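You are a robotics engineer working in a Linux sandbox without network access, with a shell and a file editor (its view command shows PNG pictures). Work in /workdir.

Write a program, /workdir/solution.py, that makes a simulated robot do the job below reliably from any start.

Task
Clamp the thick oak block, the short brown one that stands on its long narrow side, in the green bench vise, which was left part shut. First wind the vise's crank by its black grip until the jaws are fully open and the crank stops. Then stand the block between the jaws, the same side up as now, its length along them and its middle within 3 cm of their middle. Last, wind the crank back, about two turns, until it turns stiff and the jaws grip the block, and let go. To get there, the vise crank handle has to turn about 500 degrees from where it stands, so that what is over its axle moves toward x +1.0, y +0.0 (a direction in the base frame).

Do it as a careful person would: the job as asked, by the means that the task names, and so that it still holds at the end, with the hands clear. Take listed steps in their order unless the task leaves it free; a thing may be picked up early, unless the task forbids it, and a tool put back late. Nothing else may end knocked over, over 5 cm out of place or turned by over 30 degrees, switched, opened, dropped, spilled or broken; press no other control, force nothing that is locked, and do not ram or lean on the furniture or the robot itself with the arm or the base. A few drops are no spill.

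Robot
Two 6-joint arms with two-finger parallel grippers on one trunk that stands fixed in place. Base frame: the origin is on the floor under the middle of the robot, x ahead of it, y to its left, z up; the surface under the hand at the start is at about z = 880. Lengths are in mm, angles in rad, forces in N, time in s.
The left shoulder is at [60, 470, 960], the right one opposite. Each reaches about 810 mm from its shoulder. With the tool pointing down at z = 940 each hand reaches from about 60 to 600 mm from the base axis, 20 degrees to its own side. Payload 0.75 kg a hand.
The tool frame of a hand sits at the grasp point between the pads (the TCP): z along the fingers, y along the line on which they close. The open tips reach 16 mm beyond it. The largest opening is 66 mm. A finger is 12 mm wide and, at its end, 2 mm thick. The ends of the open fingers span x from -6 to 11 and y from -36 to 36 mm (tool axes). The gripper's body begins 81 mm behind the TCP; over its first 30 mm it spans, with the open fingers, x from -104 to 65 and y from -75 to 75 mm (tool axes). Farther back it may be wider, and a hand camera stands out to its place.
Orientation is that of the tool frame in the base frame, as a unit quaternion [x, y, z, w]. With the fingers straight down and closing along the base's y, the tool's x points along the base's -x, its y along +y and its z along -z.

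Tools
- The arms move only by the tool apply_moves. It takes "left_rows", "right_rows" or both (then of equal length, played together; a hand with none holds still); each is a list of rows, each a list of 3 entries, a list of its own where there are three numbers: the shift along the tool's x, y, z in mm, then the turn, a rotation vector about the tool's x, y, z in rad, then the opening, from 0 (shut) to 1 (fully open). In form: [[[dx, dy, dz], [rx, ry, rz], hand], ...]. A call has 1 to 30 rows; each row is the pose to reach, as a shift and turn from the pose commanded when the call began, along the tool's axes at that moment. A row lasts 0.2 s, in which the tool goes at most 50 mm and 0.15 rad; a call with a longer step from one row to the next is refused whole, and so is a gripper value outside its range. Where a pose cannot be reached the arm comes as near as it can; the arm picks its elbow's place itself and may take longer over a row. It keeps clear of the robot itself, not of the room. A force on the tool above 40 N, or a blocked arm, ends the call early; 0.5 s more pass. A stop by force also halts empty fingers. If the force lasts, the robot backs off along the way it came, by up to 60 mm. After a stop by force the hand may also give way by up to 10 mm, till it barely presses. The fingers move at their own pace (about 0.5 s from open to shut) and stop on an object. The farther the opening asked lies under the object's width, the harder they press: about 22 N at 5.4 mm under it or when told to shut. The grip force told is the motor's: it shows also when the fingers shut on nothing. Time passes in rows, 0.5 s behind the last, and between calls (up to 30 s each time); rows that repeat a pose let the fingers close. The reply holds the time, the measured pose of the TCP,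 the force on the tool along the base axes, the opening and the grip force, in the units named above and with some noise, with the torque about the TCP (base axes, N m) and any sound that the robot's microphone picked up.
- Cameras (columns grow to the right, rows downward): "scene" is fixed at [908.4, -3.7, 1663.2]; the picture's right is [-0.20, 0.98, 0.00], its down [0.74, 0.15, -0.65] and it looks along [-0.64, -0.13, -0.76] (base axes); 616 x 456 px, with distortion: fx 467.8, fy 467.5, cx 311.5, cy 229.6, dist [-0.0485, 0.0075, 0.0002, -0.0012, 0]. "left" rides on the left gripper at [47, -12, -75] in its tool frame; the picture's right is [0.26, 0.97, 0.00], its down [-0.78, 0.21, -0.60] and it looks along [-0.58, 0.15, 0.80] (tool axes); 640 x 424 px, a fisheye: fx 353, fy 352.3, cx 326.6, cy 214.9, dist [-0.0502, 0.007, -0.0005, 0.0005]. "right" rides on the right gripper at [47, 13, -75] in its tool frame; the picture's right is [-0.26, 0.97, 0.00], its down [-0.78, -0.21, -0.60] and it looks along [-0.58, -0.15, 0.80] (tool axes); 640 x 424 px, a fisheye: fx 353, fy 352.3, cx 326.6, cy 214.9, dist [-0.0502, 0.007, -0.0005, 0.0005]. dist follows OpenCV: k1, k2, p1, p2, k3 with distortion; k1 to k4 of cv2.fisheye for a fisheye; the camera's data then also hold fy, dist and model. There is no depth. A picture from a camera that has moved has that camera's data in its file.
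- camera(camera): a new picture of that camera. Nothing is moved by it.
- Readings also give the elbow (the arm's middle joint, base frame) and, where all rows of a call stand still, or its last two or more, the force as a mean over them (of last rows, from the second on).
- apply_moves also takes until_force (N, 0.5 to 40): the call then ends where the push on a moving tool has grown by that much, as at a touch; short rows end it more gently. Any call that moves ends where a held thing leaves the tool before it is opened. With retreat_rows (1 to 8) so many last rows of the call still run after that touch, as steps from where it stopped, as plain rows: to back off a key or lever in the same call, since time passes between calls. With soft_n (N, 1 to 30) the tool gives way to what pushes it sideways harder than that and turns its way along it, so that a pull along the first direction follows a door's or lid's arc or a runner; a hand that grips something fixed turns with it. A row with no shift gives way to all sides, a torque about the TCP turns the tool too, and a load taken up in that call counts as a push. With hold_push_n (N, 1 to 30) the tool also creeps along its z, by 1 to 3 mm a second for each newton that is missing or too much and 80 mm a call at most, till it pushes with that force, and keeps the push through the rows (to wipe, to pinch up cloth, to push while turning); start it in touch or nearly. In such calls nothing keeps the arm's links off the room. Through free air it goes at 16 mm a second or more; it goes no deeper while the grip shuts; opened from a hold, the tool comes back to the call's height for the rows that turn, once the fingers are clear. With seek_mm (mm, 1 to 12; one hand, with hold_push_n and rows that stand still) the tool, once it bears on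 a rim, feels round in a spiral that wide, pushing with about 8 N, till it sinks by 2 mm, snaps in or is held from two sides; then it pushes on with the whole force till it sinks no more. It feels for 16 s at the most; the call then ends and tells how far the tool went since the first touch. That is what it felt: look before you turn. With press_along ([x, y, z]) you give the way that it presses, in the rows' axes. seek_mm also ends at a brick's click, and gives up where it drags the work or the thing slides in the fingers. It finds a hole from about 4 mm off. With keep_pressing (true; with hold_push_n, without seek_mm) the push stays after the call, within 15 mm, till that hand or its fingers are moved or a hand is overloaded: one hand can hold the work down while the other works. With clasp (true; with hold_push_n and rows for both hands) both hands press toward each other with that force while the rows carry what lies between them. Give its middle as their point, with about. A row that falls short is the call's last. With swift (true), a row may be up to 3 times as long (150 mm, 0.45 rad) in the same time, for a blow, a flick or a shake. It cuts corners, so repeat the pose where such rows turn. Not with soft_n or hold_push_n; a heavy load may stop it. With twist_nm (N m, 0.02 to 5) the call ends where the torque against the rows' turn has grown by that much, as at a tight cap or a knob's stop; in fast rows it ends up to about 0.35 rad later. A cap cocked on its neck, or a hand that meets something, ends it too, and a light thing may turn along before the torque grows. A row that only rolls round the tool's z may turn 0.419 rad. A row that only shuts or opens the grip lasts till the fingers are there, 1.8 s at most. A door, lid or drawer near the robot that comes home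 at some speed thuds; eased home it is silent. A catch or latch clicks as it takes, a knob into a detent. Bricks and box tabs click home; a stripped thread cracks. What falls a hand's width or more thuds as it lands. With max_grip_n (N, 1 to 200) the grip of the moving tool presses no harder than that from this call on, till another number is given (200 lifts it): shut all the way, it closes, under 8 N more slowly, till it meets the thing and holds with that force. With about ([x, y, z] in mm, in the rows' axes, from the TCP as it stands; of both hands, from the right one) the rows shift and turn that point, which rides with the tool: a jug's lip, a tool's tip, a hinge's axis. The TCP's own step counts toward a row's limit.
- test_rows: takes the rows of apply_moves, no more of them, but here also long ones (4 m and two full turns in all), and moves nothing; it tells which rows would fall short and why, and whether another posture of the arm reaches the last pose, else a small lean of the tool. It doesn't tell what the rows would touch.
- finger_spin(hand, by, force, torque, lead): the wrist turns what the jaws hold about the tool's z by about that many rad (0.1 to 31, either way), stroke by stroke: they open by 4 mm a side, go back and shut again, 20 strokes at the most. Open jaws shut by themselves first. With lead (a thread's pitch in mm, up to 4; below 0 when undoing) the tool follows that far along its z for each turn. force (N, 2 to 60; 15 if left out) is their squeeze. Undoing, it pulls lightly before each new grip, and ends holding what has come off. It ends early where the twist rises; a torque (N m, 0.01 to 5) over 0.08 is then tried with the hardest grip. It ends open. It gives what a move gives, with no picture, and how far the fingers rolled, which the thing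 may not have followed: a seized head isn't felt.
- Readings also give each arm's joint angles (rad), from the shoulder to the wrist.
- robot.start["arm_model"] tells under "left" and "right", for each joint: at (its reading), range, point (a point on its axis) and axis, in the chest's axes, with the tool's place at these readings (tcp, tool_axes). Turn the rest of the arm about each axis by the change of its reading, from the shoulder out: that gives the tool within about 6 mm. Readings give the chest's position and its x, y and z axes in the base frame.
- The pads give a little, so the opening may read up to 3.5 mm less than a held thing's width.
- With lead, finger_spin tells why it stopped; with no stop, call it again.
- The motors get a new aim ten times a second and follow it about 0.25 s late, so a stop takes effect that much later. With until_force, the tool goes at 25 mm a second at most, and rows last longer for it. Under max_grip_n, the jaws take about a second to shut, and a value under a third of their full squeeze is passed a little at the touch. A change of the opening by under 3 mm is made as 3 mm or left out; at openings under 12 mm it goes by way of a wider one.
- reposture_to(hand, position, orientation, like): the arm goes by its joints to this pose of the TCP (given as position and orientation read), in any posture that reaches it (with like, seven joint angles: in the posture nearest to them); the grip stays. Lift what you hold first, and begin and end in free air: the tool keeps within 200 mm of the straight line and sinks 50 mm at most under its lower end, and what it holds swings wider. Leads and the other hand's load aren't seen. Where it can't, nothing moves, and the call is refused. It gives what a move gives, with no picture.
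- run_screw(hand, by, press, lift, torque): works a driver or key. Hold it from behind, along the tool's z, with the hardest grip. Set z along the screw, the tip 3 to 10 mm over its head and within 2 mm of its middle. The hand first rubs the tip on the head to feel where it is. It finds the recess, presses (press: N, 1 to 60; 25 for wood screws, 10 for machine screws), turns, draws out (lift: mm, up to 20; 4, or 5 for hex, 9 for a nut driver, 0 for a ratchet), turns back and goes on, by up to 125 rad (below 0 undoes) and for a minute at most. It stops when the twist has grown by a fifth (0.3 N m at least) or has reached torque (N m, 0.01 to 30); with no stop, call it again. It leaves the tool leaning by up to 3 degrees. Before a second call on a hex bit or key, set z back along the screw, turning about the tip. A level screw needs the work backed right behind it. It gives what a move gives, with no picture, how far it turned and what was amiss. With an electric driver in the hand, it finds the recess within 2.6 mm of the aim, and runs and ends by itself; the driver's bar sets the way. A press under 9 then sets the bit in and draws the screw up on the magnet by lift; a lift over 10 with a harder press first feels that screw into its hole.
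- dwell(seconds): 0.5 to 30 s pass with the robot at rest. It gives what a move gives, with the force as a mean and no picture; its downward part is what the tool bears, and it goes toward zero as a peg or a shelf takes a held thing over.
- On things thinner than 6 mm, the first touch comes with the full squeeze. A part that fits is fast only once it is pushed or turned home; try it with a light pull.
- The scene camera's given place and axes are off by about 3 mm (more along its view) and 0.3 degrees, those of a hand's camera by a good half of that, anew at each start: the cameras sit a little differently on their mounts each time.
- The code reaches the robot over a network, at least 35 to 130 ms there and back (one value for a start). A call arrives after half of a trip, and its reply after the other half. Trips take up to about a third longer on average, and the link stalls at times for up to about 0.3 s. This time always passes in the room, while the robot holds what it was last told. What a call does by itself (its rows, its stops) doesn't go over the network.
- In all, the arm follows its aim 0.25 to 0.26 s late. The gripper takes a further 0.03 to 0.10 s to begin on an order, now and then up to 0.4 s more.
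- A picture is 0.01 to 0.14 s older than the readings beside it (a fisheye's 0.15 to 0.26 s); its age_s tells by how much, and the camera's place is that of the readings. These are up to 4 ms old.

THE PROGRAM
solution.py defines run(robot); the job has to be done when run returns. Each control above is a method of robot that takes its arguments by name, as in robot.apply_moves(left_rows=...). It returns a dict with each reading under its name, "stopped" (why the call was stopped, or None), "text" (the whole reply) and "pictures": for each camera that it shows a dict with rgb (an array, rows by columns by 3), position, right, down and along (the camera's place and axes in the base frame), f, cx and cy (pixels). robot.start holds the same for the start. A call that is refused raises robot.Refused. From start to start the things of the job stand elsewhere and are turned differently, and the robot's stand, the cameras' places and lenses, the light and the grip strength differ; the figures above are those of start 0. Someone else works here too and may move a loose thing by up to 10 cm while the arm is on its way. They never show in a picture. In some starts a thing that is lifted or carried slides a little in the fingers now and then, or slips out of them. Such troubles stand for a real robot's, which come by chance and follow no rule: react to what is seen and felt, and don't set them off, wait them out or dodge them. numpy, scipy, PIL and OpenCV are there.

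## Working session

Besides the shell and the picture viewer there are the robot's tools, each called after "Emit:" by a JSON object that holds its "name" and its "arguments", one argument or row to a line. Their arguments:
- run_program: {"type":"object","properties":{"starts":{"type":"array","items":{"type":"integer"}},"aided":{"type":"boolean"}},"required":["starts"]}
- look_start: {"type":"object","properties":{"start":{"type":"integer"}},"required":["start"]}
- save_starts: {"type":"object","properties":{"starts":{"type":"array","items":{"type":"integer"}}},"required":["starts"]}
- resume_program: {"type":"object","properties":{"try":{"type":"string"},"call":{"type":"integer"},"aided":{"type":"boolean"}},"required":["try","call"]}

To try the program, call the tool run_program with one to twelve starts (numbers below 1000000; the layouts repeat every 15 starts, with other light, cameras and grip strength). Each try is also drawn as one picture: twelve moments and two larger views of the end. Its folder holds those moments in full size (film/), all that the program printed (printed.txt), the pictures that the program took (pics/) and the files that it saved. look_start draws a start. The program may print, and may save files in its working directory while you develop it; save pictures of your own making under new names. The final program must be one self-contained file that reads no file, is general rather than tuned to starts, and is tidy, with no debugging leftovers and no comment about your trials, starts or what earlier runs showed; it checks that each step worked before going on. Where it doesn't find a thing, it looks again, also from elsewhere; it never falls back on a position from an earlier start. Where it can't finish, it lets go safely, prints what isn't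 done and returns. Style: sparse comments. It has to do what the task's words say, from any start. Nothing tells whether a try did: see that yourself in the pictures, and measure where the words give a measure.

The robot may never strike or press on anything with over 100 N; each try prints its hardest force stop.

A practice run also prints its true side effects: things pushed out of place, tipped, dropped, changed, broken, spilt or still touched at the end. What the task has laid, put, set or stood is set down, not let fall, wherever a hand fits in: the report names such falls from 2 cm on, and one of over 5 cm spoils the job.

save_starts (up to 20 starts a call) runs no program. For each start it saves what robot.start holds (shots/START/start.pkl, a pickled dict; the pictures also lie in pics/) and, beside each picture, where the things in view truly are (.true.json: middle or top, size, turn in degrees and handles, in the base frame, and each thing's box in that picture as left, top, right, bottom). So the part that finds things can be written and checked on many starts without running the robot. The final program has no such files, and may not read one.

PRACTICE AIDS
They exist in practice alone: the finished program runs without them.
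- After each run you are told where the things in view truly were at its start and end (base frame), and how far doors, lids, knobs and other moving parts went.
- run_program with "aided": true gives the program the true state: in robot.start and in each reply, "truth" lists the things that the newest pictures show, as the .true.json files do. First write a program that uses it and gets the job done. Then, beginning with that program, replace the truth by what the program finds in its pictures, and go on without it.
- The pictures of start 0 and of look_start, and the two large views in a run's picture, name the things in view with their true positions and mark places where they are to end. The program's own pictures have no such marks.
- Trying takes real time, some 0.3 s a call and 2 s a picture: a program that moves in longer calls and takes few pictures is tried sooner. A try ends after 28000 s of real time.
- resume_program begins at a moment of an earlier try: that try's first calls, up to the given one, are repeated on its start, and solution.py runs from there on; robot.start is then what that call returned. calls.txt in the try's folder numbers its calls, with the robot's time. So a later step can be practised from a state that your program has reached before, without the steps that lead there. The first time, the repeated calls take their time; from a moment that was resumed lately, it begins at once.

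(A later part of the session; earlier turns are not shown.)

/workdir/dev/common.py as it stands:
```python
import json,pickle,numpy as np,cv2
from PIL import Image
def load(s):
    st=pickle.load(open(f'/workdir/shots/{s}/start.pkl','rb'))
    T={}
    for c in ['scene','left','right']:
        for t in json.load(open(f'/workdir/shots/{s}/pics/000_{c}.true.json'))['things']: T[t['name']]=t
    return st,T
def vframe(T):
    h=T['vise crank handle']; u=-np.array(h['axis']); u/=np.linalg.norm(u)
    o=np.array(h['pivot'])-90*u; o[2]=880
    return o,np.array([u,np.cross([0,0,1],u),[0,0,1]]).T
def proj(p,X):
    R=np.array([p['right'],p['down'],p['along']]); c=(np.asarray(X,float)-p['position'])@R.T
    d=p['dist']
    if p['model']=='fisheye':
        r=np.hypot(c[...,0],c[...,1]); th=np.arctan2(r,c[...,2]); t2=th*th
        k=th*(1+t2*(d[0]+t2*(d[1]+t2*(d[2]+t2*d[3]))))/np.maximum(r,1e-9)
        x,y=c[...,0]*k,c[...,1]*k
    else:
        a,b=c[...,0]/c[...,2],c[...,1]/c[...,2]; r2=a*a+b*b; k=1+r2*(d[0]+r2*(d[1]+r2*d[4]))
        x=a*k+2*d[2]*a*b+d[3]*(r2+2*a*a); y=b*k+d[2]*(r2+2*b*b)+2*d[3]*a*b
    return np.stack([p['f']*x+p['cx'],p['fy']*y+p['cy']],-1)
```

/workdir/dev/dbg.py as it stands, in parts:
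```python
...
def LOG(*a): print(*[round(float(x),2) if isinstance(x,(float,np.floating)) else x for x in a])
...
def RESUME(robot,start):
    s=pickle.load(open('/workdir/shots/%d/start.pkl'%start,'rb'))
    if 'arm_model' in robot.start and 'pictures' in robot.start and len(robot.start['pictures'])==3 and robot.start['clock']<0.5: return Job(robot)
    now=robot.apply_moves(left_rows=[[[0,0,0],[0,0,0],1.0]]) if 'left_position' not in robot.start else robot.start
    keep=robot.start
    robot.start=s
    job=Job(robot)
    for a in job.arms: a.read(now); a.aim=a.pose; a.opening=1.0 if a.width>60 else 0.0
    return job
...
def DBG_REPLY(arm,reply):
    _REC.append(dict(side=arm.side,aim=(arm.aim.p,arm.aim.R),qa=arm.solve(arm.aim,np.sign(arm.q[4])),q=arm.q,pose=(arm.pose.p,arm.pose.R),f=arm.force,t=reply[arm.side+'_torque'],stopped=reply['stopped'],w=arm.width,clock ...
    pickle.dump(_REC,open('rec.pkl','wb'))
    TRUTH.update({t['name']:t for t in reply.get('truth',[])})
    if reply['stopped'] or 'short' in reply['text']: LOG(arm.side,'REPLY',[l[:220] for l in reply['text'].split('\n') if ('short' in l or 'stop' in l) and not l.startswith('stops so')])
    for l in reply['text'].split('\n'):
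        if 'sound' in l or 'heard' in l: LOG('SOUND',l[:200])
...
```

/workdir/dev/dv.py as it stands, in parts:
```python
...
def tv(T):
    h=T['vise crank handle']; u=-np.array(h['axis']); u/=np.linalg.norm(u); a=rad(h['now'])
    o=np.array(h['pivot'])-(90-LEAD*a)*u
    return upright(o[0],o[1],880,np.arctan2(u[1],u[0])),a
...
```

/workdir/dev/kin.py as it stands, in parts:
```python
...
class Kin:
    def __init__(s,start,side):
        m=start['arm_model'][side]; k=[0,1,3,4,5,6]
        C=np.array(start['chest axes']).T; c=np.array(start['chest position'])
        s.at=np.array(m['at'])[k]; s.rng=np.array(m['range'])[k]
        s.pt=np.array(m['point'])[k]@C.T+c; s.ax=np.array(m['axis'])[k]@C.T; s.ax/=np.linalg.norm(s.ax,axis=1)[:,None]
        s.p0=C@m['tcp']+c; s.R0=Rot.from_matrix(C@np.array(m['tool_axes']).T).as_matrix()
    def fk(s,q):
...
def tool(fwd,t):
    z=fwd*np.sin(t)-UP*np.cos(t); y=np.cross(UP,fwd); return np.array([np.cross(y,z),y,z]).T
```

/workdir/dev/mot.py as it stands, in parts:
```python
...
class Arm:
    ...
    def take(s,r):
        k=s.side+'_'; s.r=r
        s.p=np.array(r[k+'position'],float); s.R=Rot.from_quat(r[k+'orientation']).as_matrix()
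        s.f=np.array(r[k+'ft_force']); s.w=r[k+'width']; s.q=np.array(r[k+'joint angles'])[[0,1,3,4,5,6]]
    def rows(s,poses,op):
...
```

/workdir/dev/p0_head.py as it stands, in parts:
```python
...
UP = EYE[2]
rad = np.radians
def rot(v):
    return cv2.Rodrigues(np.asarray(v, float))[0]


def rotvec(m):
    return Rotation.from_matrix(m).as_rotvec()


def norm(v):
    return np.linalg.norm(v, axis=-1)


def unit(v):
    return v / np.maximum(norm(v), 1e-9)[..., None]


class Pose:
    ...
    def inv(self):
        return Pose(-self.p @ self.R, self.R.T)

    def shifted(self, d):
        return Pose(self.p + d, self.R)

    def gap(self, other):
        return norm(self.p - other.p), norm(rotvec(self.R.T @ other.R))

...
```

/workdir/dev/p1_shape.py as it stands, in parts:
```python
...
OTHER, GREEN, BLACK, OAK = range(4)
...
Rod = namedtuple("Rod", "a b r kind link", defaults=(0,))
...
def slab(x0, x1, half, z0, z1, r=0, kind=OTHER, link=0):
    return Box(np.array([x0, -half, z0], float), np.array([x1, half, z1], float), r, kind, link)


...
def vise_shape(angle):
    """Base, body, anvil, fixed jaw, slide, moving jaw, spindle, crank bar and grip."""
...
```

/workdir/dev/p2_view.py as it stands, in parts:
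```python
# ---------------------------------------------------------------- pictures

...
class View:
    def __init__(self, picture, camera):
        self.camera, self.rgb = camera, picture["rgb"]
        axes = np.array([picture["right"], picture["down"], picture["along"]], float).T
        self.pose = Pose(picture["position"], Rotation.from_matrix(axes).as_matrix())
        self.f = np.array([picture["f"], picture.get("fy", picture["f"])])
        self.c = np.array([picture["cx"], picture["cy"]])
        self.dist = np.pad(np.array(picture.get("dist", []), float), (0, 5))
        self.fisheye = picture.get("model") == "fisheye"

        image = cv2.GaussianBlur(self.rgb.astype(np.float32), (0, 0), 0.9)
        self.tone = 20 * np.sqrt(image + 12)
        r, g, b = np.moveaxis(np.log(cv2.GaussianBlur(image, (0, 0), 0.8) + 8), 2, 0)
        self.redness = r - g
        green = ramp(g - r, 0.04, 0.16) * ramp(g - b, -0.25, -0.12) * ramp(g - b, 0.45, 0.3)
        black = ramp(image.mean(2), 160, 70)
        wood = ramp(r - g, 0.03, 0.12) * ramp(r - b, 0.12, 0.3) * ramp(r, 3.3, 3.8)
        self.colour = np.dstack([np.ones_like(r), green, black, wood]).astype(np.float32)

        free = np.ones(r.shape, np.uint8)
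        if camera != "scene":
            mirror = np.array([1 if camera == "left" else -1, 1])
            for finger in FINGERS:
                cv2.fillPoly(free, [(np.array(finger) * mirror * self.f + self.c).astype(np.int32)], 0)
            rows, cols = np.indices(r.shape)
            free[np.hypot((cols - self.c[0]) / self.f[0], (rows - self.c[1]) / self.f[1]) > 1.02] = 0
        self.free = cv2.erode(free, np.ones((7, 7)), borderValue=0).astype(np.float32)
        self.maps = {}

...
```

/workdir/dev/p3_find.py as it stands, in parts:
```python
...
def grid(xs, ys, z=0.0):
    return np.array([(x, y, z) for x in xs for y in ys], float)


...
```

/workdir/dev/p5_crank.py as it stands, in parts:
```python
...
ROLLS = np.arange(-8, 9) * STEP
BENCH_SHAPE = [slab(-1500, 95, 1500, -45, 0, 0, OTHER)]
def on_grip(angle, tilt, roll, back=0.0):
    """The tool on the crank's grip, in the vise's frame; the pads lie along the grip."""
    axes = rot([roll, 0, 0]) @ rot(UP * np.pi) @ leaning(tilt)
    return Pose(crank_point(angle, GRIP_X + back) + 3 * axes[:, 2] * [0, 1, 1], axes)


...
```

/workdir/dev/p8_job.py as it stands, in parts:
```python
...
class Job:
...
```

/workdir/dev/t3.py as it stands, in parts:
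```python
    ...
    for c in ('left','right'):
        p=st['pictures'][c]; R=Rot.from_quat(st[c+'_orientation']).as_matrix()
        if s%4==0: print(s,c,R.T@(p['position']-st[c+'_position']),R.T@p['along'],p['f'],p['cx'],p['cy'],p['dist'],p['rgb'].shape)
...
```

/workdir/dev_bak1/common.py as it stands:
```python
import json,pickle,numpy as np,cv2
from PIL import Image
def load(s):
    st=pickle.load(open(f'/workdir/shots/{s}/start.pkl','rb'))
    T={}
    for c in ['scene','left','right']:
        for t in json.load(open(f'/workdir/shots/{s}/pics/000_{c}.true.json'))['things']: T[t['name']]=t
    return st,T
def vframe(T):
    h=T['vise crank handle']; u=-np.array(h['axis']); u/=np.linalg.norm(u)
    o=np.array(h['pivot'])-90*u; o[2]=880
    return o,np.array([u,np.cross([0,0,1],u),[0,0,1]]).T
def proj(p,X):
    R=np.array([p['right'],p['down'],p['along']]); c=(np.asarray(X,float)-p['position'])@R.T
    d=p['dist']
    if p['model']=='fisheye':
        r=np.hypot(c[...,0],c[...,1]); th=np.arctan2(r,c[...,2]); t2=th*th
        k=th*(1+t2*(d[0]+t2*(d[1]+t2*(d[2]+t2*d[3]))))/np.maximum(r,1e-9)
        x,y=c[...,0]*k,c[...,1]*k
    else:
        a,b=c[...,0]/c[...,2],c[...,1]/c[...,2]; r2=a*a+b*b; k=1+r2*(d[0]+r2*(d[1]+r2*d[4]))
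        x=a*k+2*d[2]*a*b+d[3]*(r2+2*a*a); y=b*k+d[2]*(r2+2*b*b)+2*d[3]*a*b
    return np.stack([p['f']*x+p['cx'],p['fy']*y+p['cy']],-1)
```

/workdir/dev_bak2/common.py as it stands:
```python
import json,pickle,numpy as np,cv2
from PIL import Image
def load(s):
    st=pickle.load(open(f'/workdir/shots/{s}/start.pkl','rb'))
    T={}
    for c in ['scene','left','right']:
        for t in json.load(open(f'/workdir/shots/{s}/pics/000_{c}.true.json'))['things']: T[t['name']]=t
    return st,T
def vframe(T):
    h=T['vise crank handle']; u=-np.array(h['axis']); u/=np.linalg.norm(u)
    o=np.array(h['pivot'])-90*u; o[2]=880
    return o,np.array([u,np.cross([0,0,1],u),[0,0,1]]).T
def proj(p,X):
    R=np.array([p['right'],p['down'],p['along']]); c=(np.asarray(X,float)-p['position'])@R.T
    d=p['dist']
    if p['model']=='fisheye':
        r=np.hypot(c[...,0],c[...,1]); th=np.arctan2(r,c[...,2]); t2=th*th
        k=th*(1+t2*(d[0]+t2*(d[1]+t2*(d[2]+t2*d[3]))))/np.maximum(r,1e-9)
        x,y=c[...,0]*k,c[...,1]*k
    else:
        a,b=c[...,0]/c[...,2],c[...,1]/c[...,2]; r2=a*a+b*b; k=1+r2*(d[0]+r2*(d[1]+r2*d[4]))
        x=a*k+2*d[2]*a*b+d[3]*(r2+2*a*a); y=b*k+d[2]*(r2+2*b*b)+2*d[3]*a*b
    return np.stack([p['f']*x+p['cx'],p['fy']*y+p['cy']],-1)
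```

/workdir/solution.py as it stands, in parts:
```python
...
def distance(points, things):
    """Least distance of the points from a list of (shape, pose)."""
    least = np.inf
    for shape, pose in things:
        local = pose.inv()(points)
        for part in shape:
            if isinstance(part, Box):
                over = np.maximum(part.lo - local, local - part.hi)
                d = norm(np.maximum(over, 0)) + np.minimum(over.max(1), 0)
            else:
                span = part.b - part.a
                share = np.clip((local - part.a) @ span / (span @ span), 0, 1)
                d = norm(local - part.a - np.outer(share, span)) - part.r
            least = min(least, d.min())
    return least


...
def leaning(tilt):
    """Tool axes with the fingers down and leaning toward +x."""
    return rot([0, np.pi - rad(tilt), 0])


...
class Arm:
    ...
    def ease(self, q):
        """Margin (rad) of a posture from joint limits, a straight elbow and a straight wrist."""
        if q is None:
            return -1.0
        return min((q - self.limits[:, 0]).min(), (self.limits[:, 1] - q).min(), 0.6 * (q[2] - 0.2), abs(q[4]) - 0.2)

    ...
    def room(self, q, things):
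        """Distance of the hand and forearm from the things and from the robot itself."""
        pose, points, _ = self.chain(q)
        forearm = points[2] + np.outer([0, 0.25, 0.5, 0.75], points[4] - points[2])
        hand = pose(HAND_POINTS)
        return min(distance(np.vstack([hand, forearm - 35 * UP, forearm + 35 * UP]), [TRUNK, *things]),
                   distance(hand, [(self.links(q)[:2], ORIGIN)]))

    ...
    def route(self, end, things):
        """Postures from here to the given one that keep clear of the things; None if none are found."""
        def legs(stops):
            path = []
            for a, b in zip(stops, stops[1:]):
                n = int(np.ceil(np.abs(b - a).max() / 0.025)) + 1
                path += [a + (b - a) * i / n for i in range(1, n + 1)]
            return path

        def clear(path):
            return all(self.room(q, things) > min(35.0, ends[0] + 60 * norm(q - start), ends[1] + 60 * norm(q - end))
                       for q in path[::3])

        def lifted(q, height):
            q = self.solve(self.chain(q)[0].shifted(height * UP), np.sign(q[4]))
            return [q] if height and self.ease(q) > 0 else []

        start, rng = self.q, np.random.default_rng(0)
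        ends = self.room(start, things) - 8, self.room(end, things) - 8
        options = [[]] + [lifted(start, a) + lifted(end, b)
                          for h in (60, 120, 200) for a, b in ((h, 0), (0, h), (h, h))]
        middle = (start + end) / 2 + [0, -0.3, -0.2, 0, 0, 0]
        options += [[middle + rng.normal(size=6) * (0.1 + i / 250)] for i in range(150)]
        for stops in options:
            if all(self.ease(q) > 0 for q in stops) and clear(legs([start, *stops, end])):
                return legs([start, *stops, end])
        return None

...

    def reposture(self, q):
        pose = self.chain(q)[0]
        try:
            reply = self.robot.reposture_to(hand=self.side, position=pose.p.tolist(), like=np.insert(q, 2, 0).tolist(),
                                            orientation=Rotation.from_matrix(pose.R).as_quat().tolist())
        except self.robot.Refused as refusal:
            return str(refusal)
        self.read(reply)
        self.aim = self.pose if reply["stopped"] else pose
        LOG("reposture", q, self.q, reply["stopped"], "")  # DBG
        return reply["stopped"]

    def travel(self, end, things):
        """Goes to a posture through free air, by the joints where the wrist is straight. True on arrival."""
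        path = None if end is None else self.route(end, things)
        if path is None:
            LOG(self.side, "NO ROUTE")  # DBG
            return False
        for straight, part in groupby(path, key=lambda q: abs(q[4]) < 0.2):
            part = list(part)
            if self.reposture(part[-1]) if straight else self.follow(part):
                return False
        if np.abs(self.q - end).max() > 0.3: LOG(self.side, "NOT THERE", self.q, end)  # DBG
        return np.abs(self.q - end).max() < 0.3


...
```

```bash
cd /workdir/dev; python3 - <<'E'
import glob,json
print({tuple(t['size']) for f in glob.glob('/workdir/shots/*/pics/000_scene.true.json') for t in json.load(open(f))['things'] if 'size' in t}, {t['now'] for f in glob.glob('/workdir/shots/*/pics/000_scene.true.json') for t in json.load(open(f))['things'] if 'now' in t})
E
cat > p4_arm.py <<'E'
# ---------------------------------------------------------------- arms

class Unfinished(Exception):
    pass


ORIGIN = Pose([0, 0, 0])
WRIST = np.array([0, 0, -200.0])
TRUNK = [slab(-245, 180, 605, 700, 835), Rod(np.array([-205.0, 0, 835]), np.array([-205.0, 0, 1600]), 40, OTHER)], ORIGIN
HAND_BODY = [slab(-104, -25, 30, -135, -81), slab(-30, 30, 75, -135, -65), slab(25, 68, 35, -95, -62),
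             slab(-24, 24, 50, -65, -25), slab(-12, 14, 34, -25, 16)]
HAND_POINTS = np.vstack([grid((-6, 11), (-36, 36), 16), grid((-25, 22), (-55, 55), -40), grid((-60,), (-30, 30), -135)]
                        + [grid((-28, 28), (-75, 0, 75), z) for z in (-65, -100)]
                        + [grid((65,), (-35, 0, 35), z) for z in (-62, -95)]
                        + [grid((-104,), (-30, 0, 30), z) for z in (-85, -120)]
                        + [grid((-35, 35), (-35, 35), z) for z in (-160, -215)])
SHOULDER, ELBOW = np.eye(6)[1:3]


def distance(points, things):
    """Least distance of the points from a list of (shape, pose)."""
    least = np.inf
    for shape, pose in things:
        local = pose.inv()(points)
        for part in shape:
            if isinstance(part, Box):
                over = np.maximum(part.lo - local, local - part.hi)
                d = norm(np.maximum(over, 0)) + np.minimum(over.max(1), 0)
            else:
                span = part.b - part.a
                share = np.clip((local - part.a) @ span / (span @ span), 0, 1)
                d = norm(local - part.a - np.outer(share, span)) - part.r
            least = min(least, d.min())
    return least


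def swing(a, b, axis):
    return np.arctan2(cross(a, b) @ axis, a @ b - (a @ axis) * (b @ axis))


def cross(a, b):
    return np.array([a[1] * b[2] - a[2] * b[1], a[2] * b[0] - a[0] * b[2], a[0] * b[1] - a[1] * b[0]])


def wrap(angle):
    return (angle + np.pi) % (2 * np.pi) - np.pi


def leaning(tilt):
    """Tool axes with the fingers down and leaning toward +x."""
    return rot([0, np.pi - rad(tilt), 0])


def line(start, goal, step):
    turn = rotvec(start.R.T @ goal.R)
    n = max(1, int(np.ceil(max(norm(goal.p - start.p) / step, norm(turn) / 0.13))))
    return [Pose(start.p + (goal.p - start.p) * i / n, start.R @ rot(turn * i / n)) for i in range(1, n + 1)]


def joined(stops, step):
    return [pose for a, b in zip(stops, stops[1:]) for pose in line(a, b, step)]


def legs(stops, step=0.025):
    """Postures evenly spaced between the given ones."""
    return [q for a, b in zip(stops, stops[1:]) for q in np.linspace(a, b, int(np.abs(b - a).max() / step) + 2)[1:]]


class Arm:
    JOINTS = [0, 1, 3, 4, 5, 6]

    def __init__(self, robot, side):
        self.robot, self.side = robot, side
        model = robot.start["arm_model"][side]
        chest = Pose(robot.start["chest position"], np.array(robot.start["chest axes"]).T)
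        self.limits = np.array(model["range"])[self.JOINTS]
        self.points = chest(np.array(model["point"])[self.JOINTS])
        self.axes = unit(np.array(model["axis"])[self.JOINTS] @ chest.R.T)
        self.tool = chest * Pose(model["tcp"], Rotation.from_matrix(np.array(model["tool_axes"]).T).as_matrix())
        self.tool, self.points, self.axes = self.chain(-np.array(model["at"])[self.JOINTS])
        self.shoulder = self.points[1]
        self.read(robot.start)
        self.aim, self.opening = self.pose, 1.0
        self.mount = self.pose.inv() * View(robot.start["pictures"][side], side).pose

    def chain(self, q):
        frame, points, axes = ORIGIN, [], []
        for point, axis, angle in zip(self.points, self.axes, q):
            points.append(frame(point))
            axes.append(frame.R @ axis)
            turn = rot(axis * angle)
            frame = frame * Pose(point - turn @ point, turn)
        return frame * self.tool, np.array(points), np.array(axes)

    def at(self, q):
        return self.chain(q)[0]

    def solve(self, pose, bend=1):
        """Joint angles for a pose, elbow up and the wrist bent to the given side; stretched if out of reach."""
        a, (_, shoulder, elbow, _, wrist, _) = self.axes, self.points
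        turn = pose.R @ self.tool.R.T
        target = pose.p + turn @ (wrist - self.tool.p) - shoulder
        upper, lower = elbow - shoulder, wrist - elbow
        cosine = (target @ target - upper @ upper - lower @ lower) / (2 * norm(upper) * norm(lower))
        q0 = swing(cross(a[1], UP), target, a[0])
        q2 = np.arccos(np.clip(cosine, -1, 1)) - swing(upper, lower, a[2])
        q1 = swing(upper + rot(a[2] * q2) @ lower, rot(-a[0] * q0) @ target, a[1])
        rest = (rot(a[0] * q0) @ rot(a[1] * q1) @ rot(a[2] * q2)).T @ turn
        q4 = bend * np.arccos(np.clip(a[3] @ rest @ a[5] * np.sign(a[3] @ a[5]), -1, 1))
        q3 = swing(rot(a[4] * q4) @ a[5], rest @ a[5], a[3])
        q5 = swing(a[4], (rot(a[3] * q3) @ rot(a[4] * q4)).T @ rest @ a[4], a[5])
        return np.array([q0, q1, q2, q3, q4, q5])

    def near(self, pose):
        """Joint angles for a pose in the arm's present kind of posture."""
        return self.q + wrap(self.solve(pose, 1 if self.q[4] > 0 else -1) - self.q)

    def drawn_in(self, pose, elbow):
        """The pose, shifted toward the shoulder until the elbow is bent this much."""
        inward = unit((self.shoulder - pose(WRIST)) * [1, 1, 0])
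        options = (pose.shifted(d * inward) for d in range(0, 150, 2))
        return next((option for option in options if self.solve(option)[2] >= elbow), pose)

    def ease(self, q):
        """Margin (rad) of a posture from joint limits, a straight elbow and a straight wrist."""
        return min((q - self.limits[:, 0]).min(), (self.limits[:, 1] - q).min(), 0.6 * (q[2] - 0.22), abs(q[4]) - 0.2)

    def ease_along(self, poses, bend=1):
        postures = [self.solve(pose, bend) for pose in poses]
        least = min(map(self.ease, postures))
        return least if least < 0 or np.abs(np.diff(postures, axis=0)).max(initial=0) < 0.7 else -1.0

    def room(self, q, things):
        """Distance of the hand and forearm from the things and from the robot itself."""
        pose, points, _ = self.chain(q)
        forearm = points[2] + np.outer([0, 0.25, 0.5, 0.75], points[4] - points[2])
        hand = pose(HAND_POINTS)
        return min(distance(np.vstack([hand, forearm - 35 * UP, forearm + 35 * UP]), [TRUNK, *things]),
                   distance(hand, [(self.links(pose, points)[:2], ORIGIN)]))

    def links(self, pose, points):
        ends = [self.shoulder - 130 * UP, self.shoulder, points[2], points[4], pose([0, 0, -120])]
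        return [Rod(a, b, r, OTHER) for a, b, r in zip(ends, ends[1:], (55, 45, 40, 40))]

    def solids(self, q=None):
        pose, points, _ = self.chain(self.q if q is None else q)
        return [(self.links(pose, points), ORIGIN), (HAND_BODY, pose)]

    def read(self, reply):
        name = self.side + "_"
        self.pose = Pose(reply[name + "position"], Rotation.from_quat(reply[name + "orientation"]).as_matrix())
        self.q = np.array(reply[name + "joint angles"])[self.JOINTS]
        self.force = np.array(reply[name + "ft_force"])
        self.width = reply[name + "width"]

    def play(self, poses, opening=None):
        """Runs through the poses, one a row. False if a stop cut that short."""
        if opening is not None:
            self.opening = opening
        for i in range(0, len(poses), 30):
            part, back = poses[i:i + 30], self.aim.inv()
            rows = [[(back * pose).p.tolist(), rotvec((back * pose).R).tolist(), self.opening] for pose in part]
            reply = self.robot.apply_moves(**{self.side + "_rows": rows})
            self.read(reply)
            self.aim = self.pose if reply["stopped"] else part[-1]
            DBG_REPLY(self, reply)  # DBG
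            if reply["stopped"]:
                return False
        return True

    def through(self, goals, step=30.0, opening=None):
        return self.play(joined([self.aim, *goals], step) + goals[-1:], opening)

    def follow(self, postures, step=45.0):
        poses, marks = [self.at(q) for q in postures], [self.aim]
        for pose, after in zip(poses, poses[1:]):
            if marks[-1].gap(after)[0] > 0.9 * step or marks[-1].gap(after)[1] > 0.125:
                marks.append(pose)
        return self.through(marks[1:] + poses[-1:], step)

    def fingers(self, opening):
        return any(self.play([self.aim] * 4, opening) for _ in range(3))

    def reach(self, goal, within=2.0, step=20.0, straight=True, stops=0):
        """Brings the reading to the goal. The command leads by what each soft, sticking joint needs."""
        end, before, extra = self.near(goal), None, np.zeros(6)
        for _ in range(7 + stops):
            off, turn = self.pose.gap(goal)
            if off < within and turn < 0.01 * within:
                break
            now = self.near(self.pose)
            if before is not None:
                stuck = (np.abs(now - before) < 0.3 * np.abs(end - before)) & ((end - now) * (end - before) > 0)
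                extra = np.clip(2 * extra + end - now, -0.008, 0.008) * stuck
            path = [self.near(pose) for pose in line(self.pose, goal, 10.0)] if straight else legs([now, end], 0.01)
            path = np.array(path) + self.near(self.aim) - now + extra
            path[:, 2] = np.maximum(path[:, 2], 0.28)
            lead, before = self.at(path[-1]).p - goal.p, now
            if norm(lead) > 70 or lead[2] < -25:
                break
            if not self.follow(path, step):
                stops, before = stops - 1, None
                if stops < 0:
                    return False
        if self.pose.gap(goal)[0] > within: LOG("  reach off", self.side, self.pose.p - goal.p, "lead", self.aim.p - self.pose.p)  # DBG
        return self.pose.gap(goal)[0] < within + 4

    def fold(self, elbow):
        """Bends a stretched elbow and lifts the hand a little.

        Drawing straight in would add the friction of shoulder and elbow up to a stop by force,
        so the hand rises by the shoulder alone and comes down by the elbow alone.
        """
        start, by = self.near(self.aim), max(elbow - self.q[2], 0)
        top = start - (by / 2 + 0.09) * SHOULDER
        path = legs([start, top - 0.035 * (SHOULDER + ELBOW), top, top + by * ELBOW], 0.01)
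        wrists = [self.at(q)(WRIST) - self.at(start)(WRIST) for q in path]
        return self.follow([self.near(self.aim.shifted(shift)) for shift in wrists], 15.0)

    def route(self, end, things):
        """Postures from here to the given one that keep clear of the things; None if none are found."""
        def clear(path):
            return all(self.room(q, things) > min(40.0, ends[0] + 60 * norm(q - start), ends[1] + 60 * norm(q - end))
                       for q in path[::3])

        def lifted(q, height):
            return [self.solve(self.drawn_in(self.at(q).shifted(height * UP), 0.5), np.sign(q[4]))] if height else []

        start, rng = self.q, np.random.default_rng(0)
        ends = self.room(start, things) - 8, self.room(end, things) - 8
        options = [[]] + [lifted(start, a) + lifted(end, b)
                          for h in (60, 120, 200) for a, b in ((h, 0), (0, h), (h, h))]
        middle = (start + end) / 2 + [0, -0.3, -0.2, 0, 0, 0]
        options += [[middle + rng.normal(size=6) * (0.1 + i / 250)] for i in range(150)]
        options += [lifted(start, 100) + stops + lifted(end, 100) for stops in options[10::2]]
        for stops in options:
            if all(self.ease(q) > 0 for q in stops) and clear(legs([start, *stops, end])):
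                return legs([start, *stops, end])
        return None

    def reposture(self, q):
        pose = self.at(q)
        try:
            reply = self.robot.reposture_to(hand=self.side, position=pose.p.tolist(), like=np.insert(q, 2, 0).tolist(),
                                            orientation=Rotation.from_matrix(pose.R).as_quat().tolist())
        except self.robot.Refused:
            LOG("reposture refused", q, self.q)  # DBG
            return False
        self.read(reply)
        self.aim = self.pose if reply["stopped"] else pose
        LOG("reposture", q, self.q, reply["stopped"])  # DBG
        return not reply["stopped"]

    def travel(self, end, things):
        """Goes to a posture through free air, by the joints where the wrist is straight. True on arrival."""
        for _ in range(4):
            path = None if end is None or self.ease(end) < 0 else self.route(end, things)
            if path is None:
                LOG(self.side, "NO ROUTE", self.q, end)  # DBG
                return False
            parts = [(straight, list(part)) for straight, part in groupby(path, key=lambda q: abs(q[4]) < 0.2)]
            went = all(self.reposture(part[-1]) if straight else self.follow(part) for straight, part in parts)
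            if went and np.abs(self.q - end).max() < 0.3:
                return True
            LOG(self.side, "NOT THERE", self.q, end)  # DBG
            if went:
                return self.reposture(end)
            if self.q[2] > 1.3:
                break
        return False


E
cat > t18.py <<'E'
from dv import *
class Rb: pass
np.set_printoptions(precision=2,linewidth=250)
s=int(sys.argv[1]); st,T=load(s); V,a=tv(T); rb=Rb(); rb.start=st; j=Job(rb); j.vise=V; arm=j.arms[0]
for bend in (1,-1):
  for tilt in (0,15,30,45,60,75):
    print('bend',bend,'tilt',tilt)
    for a in range(0,360,45):
        row=''
        for r in ROLLS:
            m=9
            for back in (0,20):
                pose=on_grip(rad(a),tilt,r,back); q=arm.solve(V*pose,bend)
                room=min(arm.room(q,[(BENCH_SHAPE,V)])-10,distance(pose(HAND_POINTS[4:]),[(vise_shape(rad(a))[6:-1],ORIGIN)])-4)
                m=min(m,arm.ease(q),room/50)
            row+=' .' if m<0.06 else ' %d'%min(9,m*20)
        print('%4d'%a,row)
E
OMP_NUM_THREADS=1 python3 t18.py 1 > a.txt; python3 - <<'E'
L=open('/workdir/dev/a.txt').read().split('\n')
B=[L[i:i+9] for i in range(0,108,9)]
for k in (0,3,6,9):
    for r in zip(*B[k:k+3]): print(' | '.join(x.ljust(40) for x in r))
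E
```

```text
{(200.0, 34.0, 7.0), (60.0, 38.0, 165.0), (140.0, 38.0, 85.0), (40.0, 40.0)} {8.3, 500.0}
bend 1 tilt 0                            | bend 1 tilt 15                           | bend 1 tilt 30                          
   0  . 1 4 6 9 9 9 9 9 9 9 9 9 7 4 1 .  |    0  . 3 6 9 9 9 9 9 9 9 9 9 9 9 7 4 .  |    0  1 6 9 9 9 9 9 9 9 9 9 9 9 9 9 6 1 
  45  . . 2 5 8 9 9 9 9 9 9 8 4 . . . .  |   45  . 2 5 8 9 9 9 9 9 9 9 9 5 . . 5 .  |   45  2 5 8 9 9 9 9 9 9 9 9 9 7 1 . 6 . 
  90  . . 3 6 9 9 9 7 5 4 . . . . . . .  |   90  . . 6 9 9 9 9 9 9 5 . . 5 . . . .  |   90  . . 7 9 9 9 9 9 7 5 1 . 6 . . . . 
 135  . . . . 1 4 3 . . . . . . . . . .  |  135  . . . . . 6 4 . . 5 . . . . . . .  |  135  . . . . . 5 5 1 . 1 . . . 3 . . . 
 180  . . . . . . . . . . . . . . . . .  |  180  . . . . . . 5 . . . 5 . . . . . .  |  180  . . . . . . 3 . . . 6 . 1 7 7 4 1 
 225  . . . . . . . . . . 4 9 3 . . . .  |  225  . . . . . . . 5 . . 5 9 8 . . . .  |  225  . . . . . . . 1 . 1 7 9 9 9 9 7 3 
 270  . . . . . . . 4 5 7 9 9 9 7 3 . .  |  270  . . . . 5 . . 5 9 9 9 9 9 9 6 . .  |  270  . . . . 6 . 1 5 7 9 9 9 9 9 9 5 2 
 315  . . . . 4 8 9 9 9 9 9 9 8 5 3 . .  |  315  . 5 . . 5 9 9 9 9 9 9 9 9 8 5 3 .  |  315  . 6 . 1 7 9 9 9 9 9 9 9 9 9 8 5 2 
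bend 1 tilt 45                           | bend 1 tilt 60                           | bend 1 tilt 75                          
   0  5 8 9 9 9 9 9 8 6 8 9 9 9 9 9 8 5  |    0  4 5 6 6 7 7 8 3 . 2 7 7 6 6 5 5 4  |    0  . 1 3 3 4 4 4 2 . 1 4 4 3 3 2 . . 
  45  5 8 9 9 9 9 9 9 6 3 5 8 7 5 5 5 2  |   45  7 8 8 8 8 8 8 8 3 . . 5 4 3 3 2 2  |   45  4 4 5 5 5 5 5 4 4 2 1 . . 1 1 . . 
  90  . . 7 9 9 9 9 9 3 . 1 5 5 2 1 2 .  |   90  . 1 7 9 9 8 7 6 5 1 . 3 2 2 2 1 .  |   90  1 3 6 6 5 5 4 4 3 . 2 2 . . . . . 
 135  . . . . . . 6 5 1 . 2 1 2 1 . . .  |  135  . . . . . . . 1 2 1 . . . . . . .  |  135  . . . . . . . . . . . . . . . . . 
 180  . . . . . . . . . 2 5 5 4 2 . . .  |  180  . . . . . . . . . . . . . . . . .  |  180  . . . . . . . . . . . . . . . . . 
 225  . . 1 . . 1 2 . . 5 8 9 9 9 9 8 5  |  225  . . 1 . . . 2 . 2 4 5 6 7 8 8 3 .  |  225  . . 1 . . . . 1 . 2 3 4 4 4 1 . . 
 270  . 2 1 2 5 5 2 . 3 8 9 9 9 9 9 8 5  |  270  . 3 3 2 3 3 . . 5 6 7 8 8 9 9 9 7  |  270  . . . . . 1 2 . 3 4 4 5 5 5 5 5 5 
 315  2 6 5 5 8 9 6 3 5 9 9 9 9 9 9 8 5  |  315  3 3 3 4 5 5 . . 2 7 8 8 8 8 8 7 7  |  315  1 1 1 2 2 . 1 . 4 4 5 5 5 5 4 4 4 
bend -1 tilt 0                           | bend -1 tilt 15                          | bend -1 tilt 30                         
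   0  . . . . 1 4 6 2 . 2 5 4 2 . . . .  |    0  . . . 2 5 7 7 3 . 3 7 8 5 2 . . .  |    0  . . 2 5 8 9 9 5 . 4 9 9 8 5 2 . . 
  45  . . . . . 3 6 3 . . 3 7 4 . . . .  |   45  . . . . 3 6 9 5 . . 4 9 5 . . . .  |   45  . . . 3 6 9 9 9 2 . 6 9 7 1 . . . 
  90  . . . . 2 5 7 3 . . . . . . . . .  |   90  . . . 2 5 8 9 6 . . . . 5 . . . .  |   90  . . 1 4 7 9 9 9 5 . 1 . 6 . . . . 
 135  . . . . 1 4 3 . . . . . . . . . .  |  135  . . . . . 6 4 . . 2 . . . . . . .  |  135  . . . . . 5 5 1 . 1 . . . 3 . . . 
 180  . . . . . . . . . . . . . . . . .  |  180  . . . . . . 5 . . . 5 . . . . . .  |  180  . . . . . . 3 . . . 6 . 1 7 4 . . 
 225  . . . . . . . . . . 4 9 3 . . . .  |  225  . . . . . . . 3 . . 5 9 8 . . . .  |  225  . . . . . . . 1 . 1 7 9 9 7 3 . . 
 270  . . . . . . . . . 3 7 6 2 . . . .  |  270  . . . . 5 . . . . 6 9 9 5 2 . . .  |  270  . . . . 6 . 1 . 4 9 9 9 8 5 1 . . 
 315  . . . . 4 7 4 . . 3 6 3 . . . . .  |  315  . . . . 5 9 5 . . 5 9 7 4 1 . . .  |  315  . . . 1 7 9 7 . 1 9 9 9 7 4 1 . . 
bend -1 tilt 45                          | bend -1 tilt 60                          | bend -1 tilt 75                         
   0  . 2 5 8 9 9 9 8 . 7 9 9 9 8 5 2 .  |    0  2 5 6 6 7 7 8 3 . 2 7 7 6 6 5 5 2  |    0  . 1 3 3 4 4 4 2 . 1 4 4 3 3 2 . . 
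  45  . . 3 6 9 9 9 9 6 . 5 8 7 5 5 3 .  |   45  . 3 5 8 8 8 8 8 3 . . 5 4 3 3 2 .  |   45  4 4 5 5 5 5 5 4 4 4 3 3 2 2 1 1 1 
  90  . . 3 6 9 9 9 9 3 . 1 5 5 2 1 . .  |   90  . 1 5 7 9 8 7 6 5 4 4 3 2 2 2 . .  |   90  1 3 5 6 5 5 4 4 3 3 2 2 1 1 1 . . 
 135  . . . . . . 6 5 1 . 2 1 2 1 . . .  |  135  . . . . . . . 1 3 1 . . . . . . .  |  135  . . . . . . . . . . . . . . . . . 
 180  . . . . . . . . 1 2 5 5 4 2 . . .  |  180  . . . . . . . . . . . . . . . . .  |  180  . . . . . . . . . . . . . . . . . 
 225  . . 1 . . 1 2 . . 5 8 9 9 8 4 1 .  |  225  . . . . . . 2 3 3 4 5 6 7 7 5 2 .  |  225  . . . . . . . 1 1 2 3 4 4 4 1 . . 
 270  . . 1 2 5 5 2 . 3 8 9 9 9 6 3 . .  |  270  . . 3 2 3 3 4 3 5 6 7 8 8 8 5 2 .  |  270  . . 1 1 1 2 2 2 3 4 4 5 5 5 5 4 2 
 315  . 3 5 5 8 9 6 . 5 9 9 9 9 6 3 . .  |  315  . 3 3 4 5 5 . . 2 7 8 8 8 8 6 3 .  |  315  1 1 1 2 2 3 3 4 4 4 5 5 5 5 4 4 4 
```

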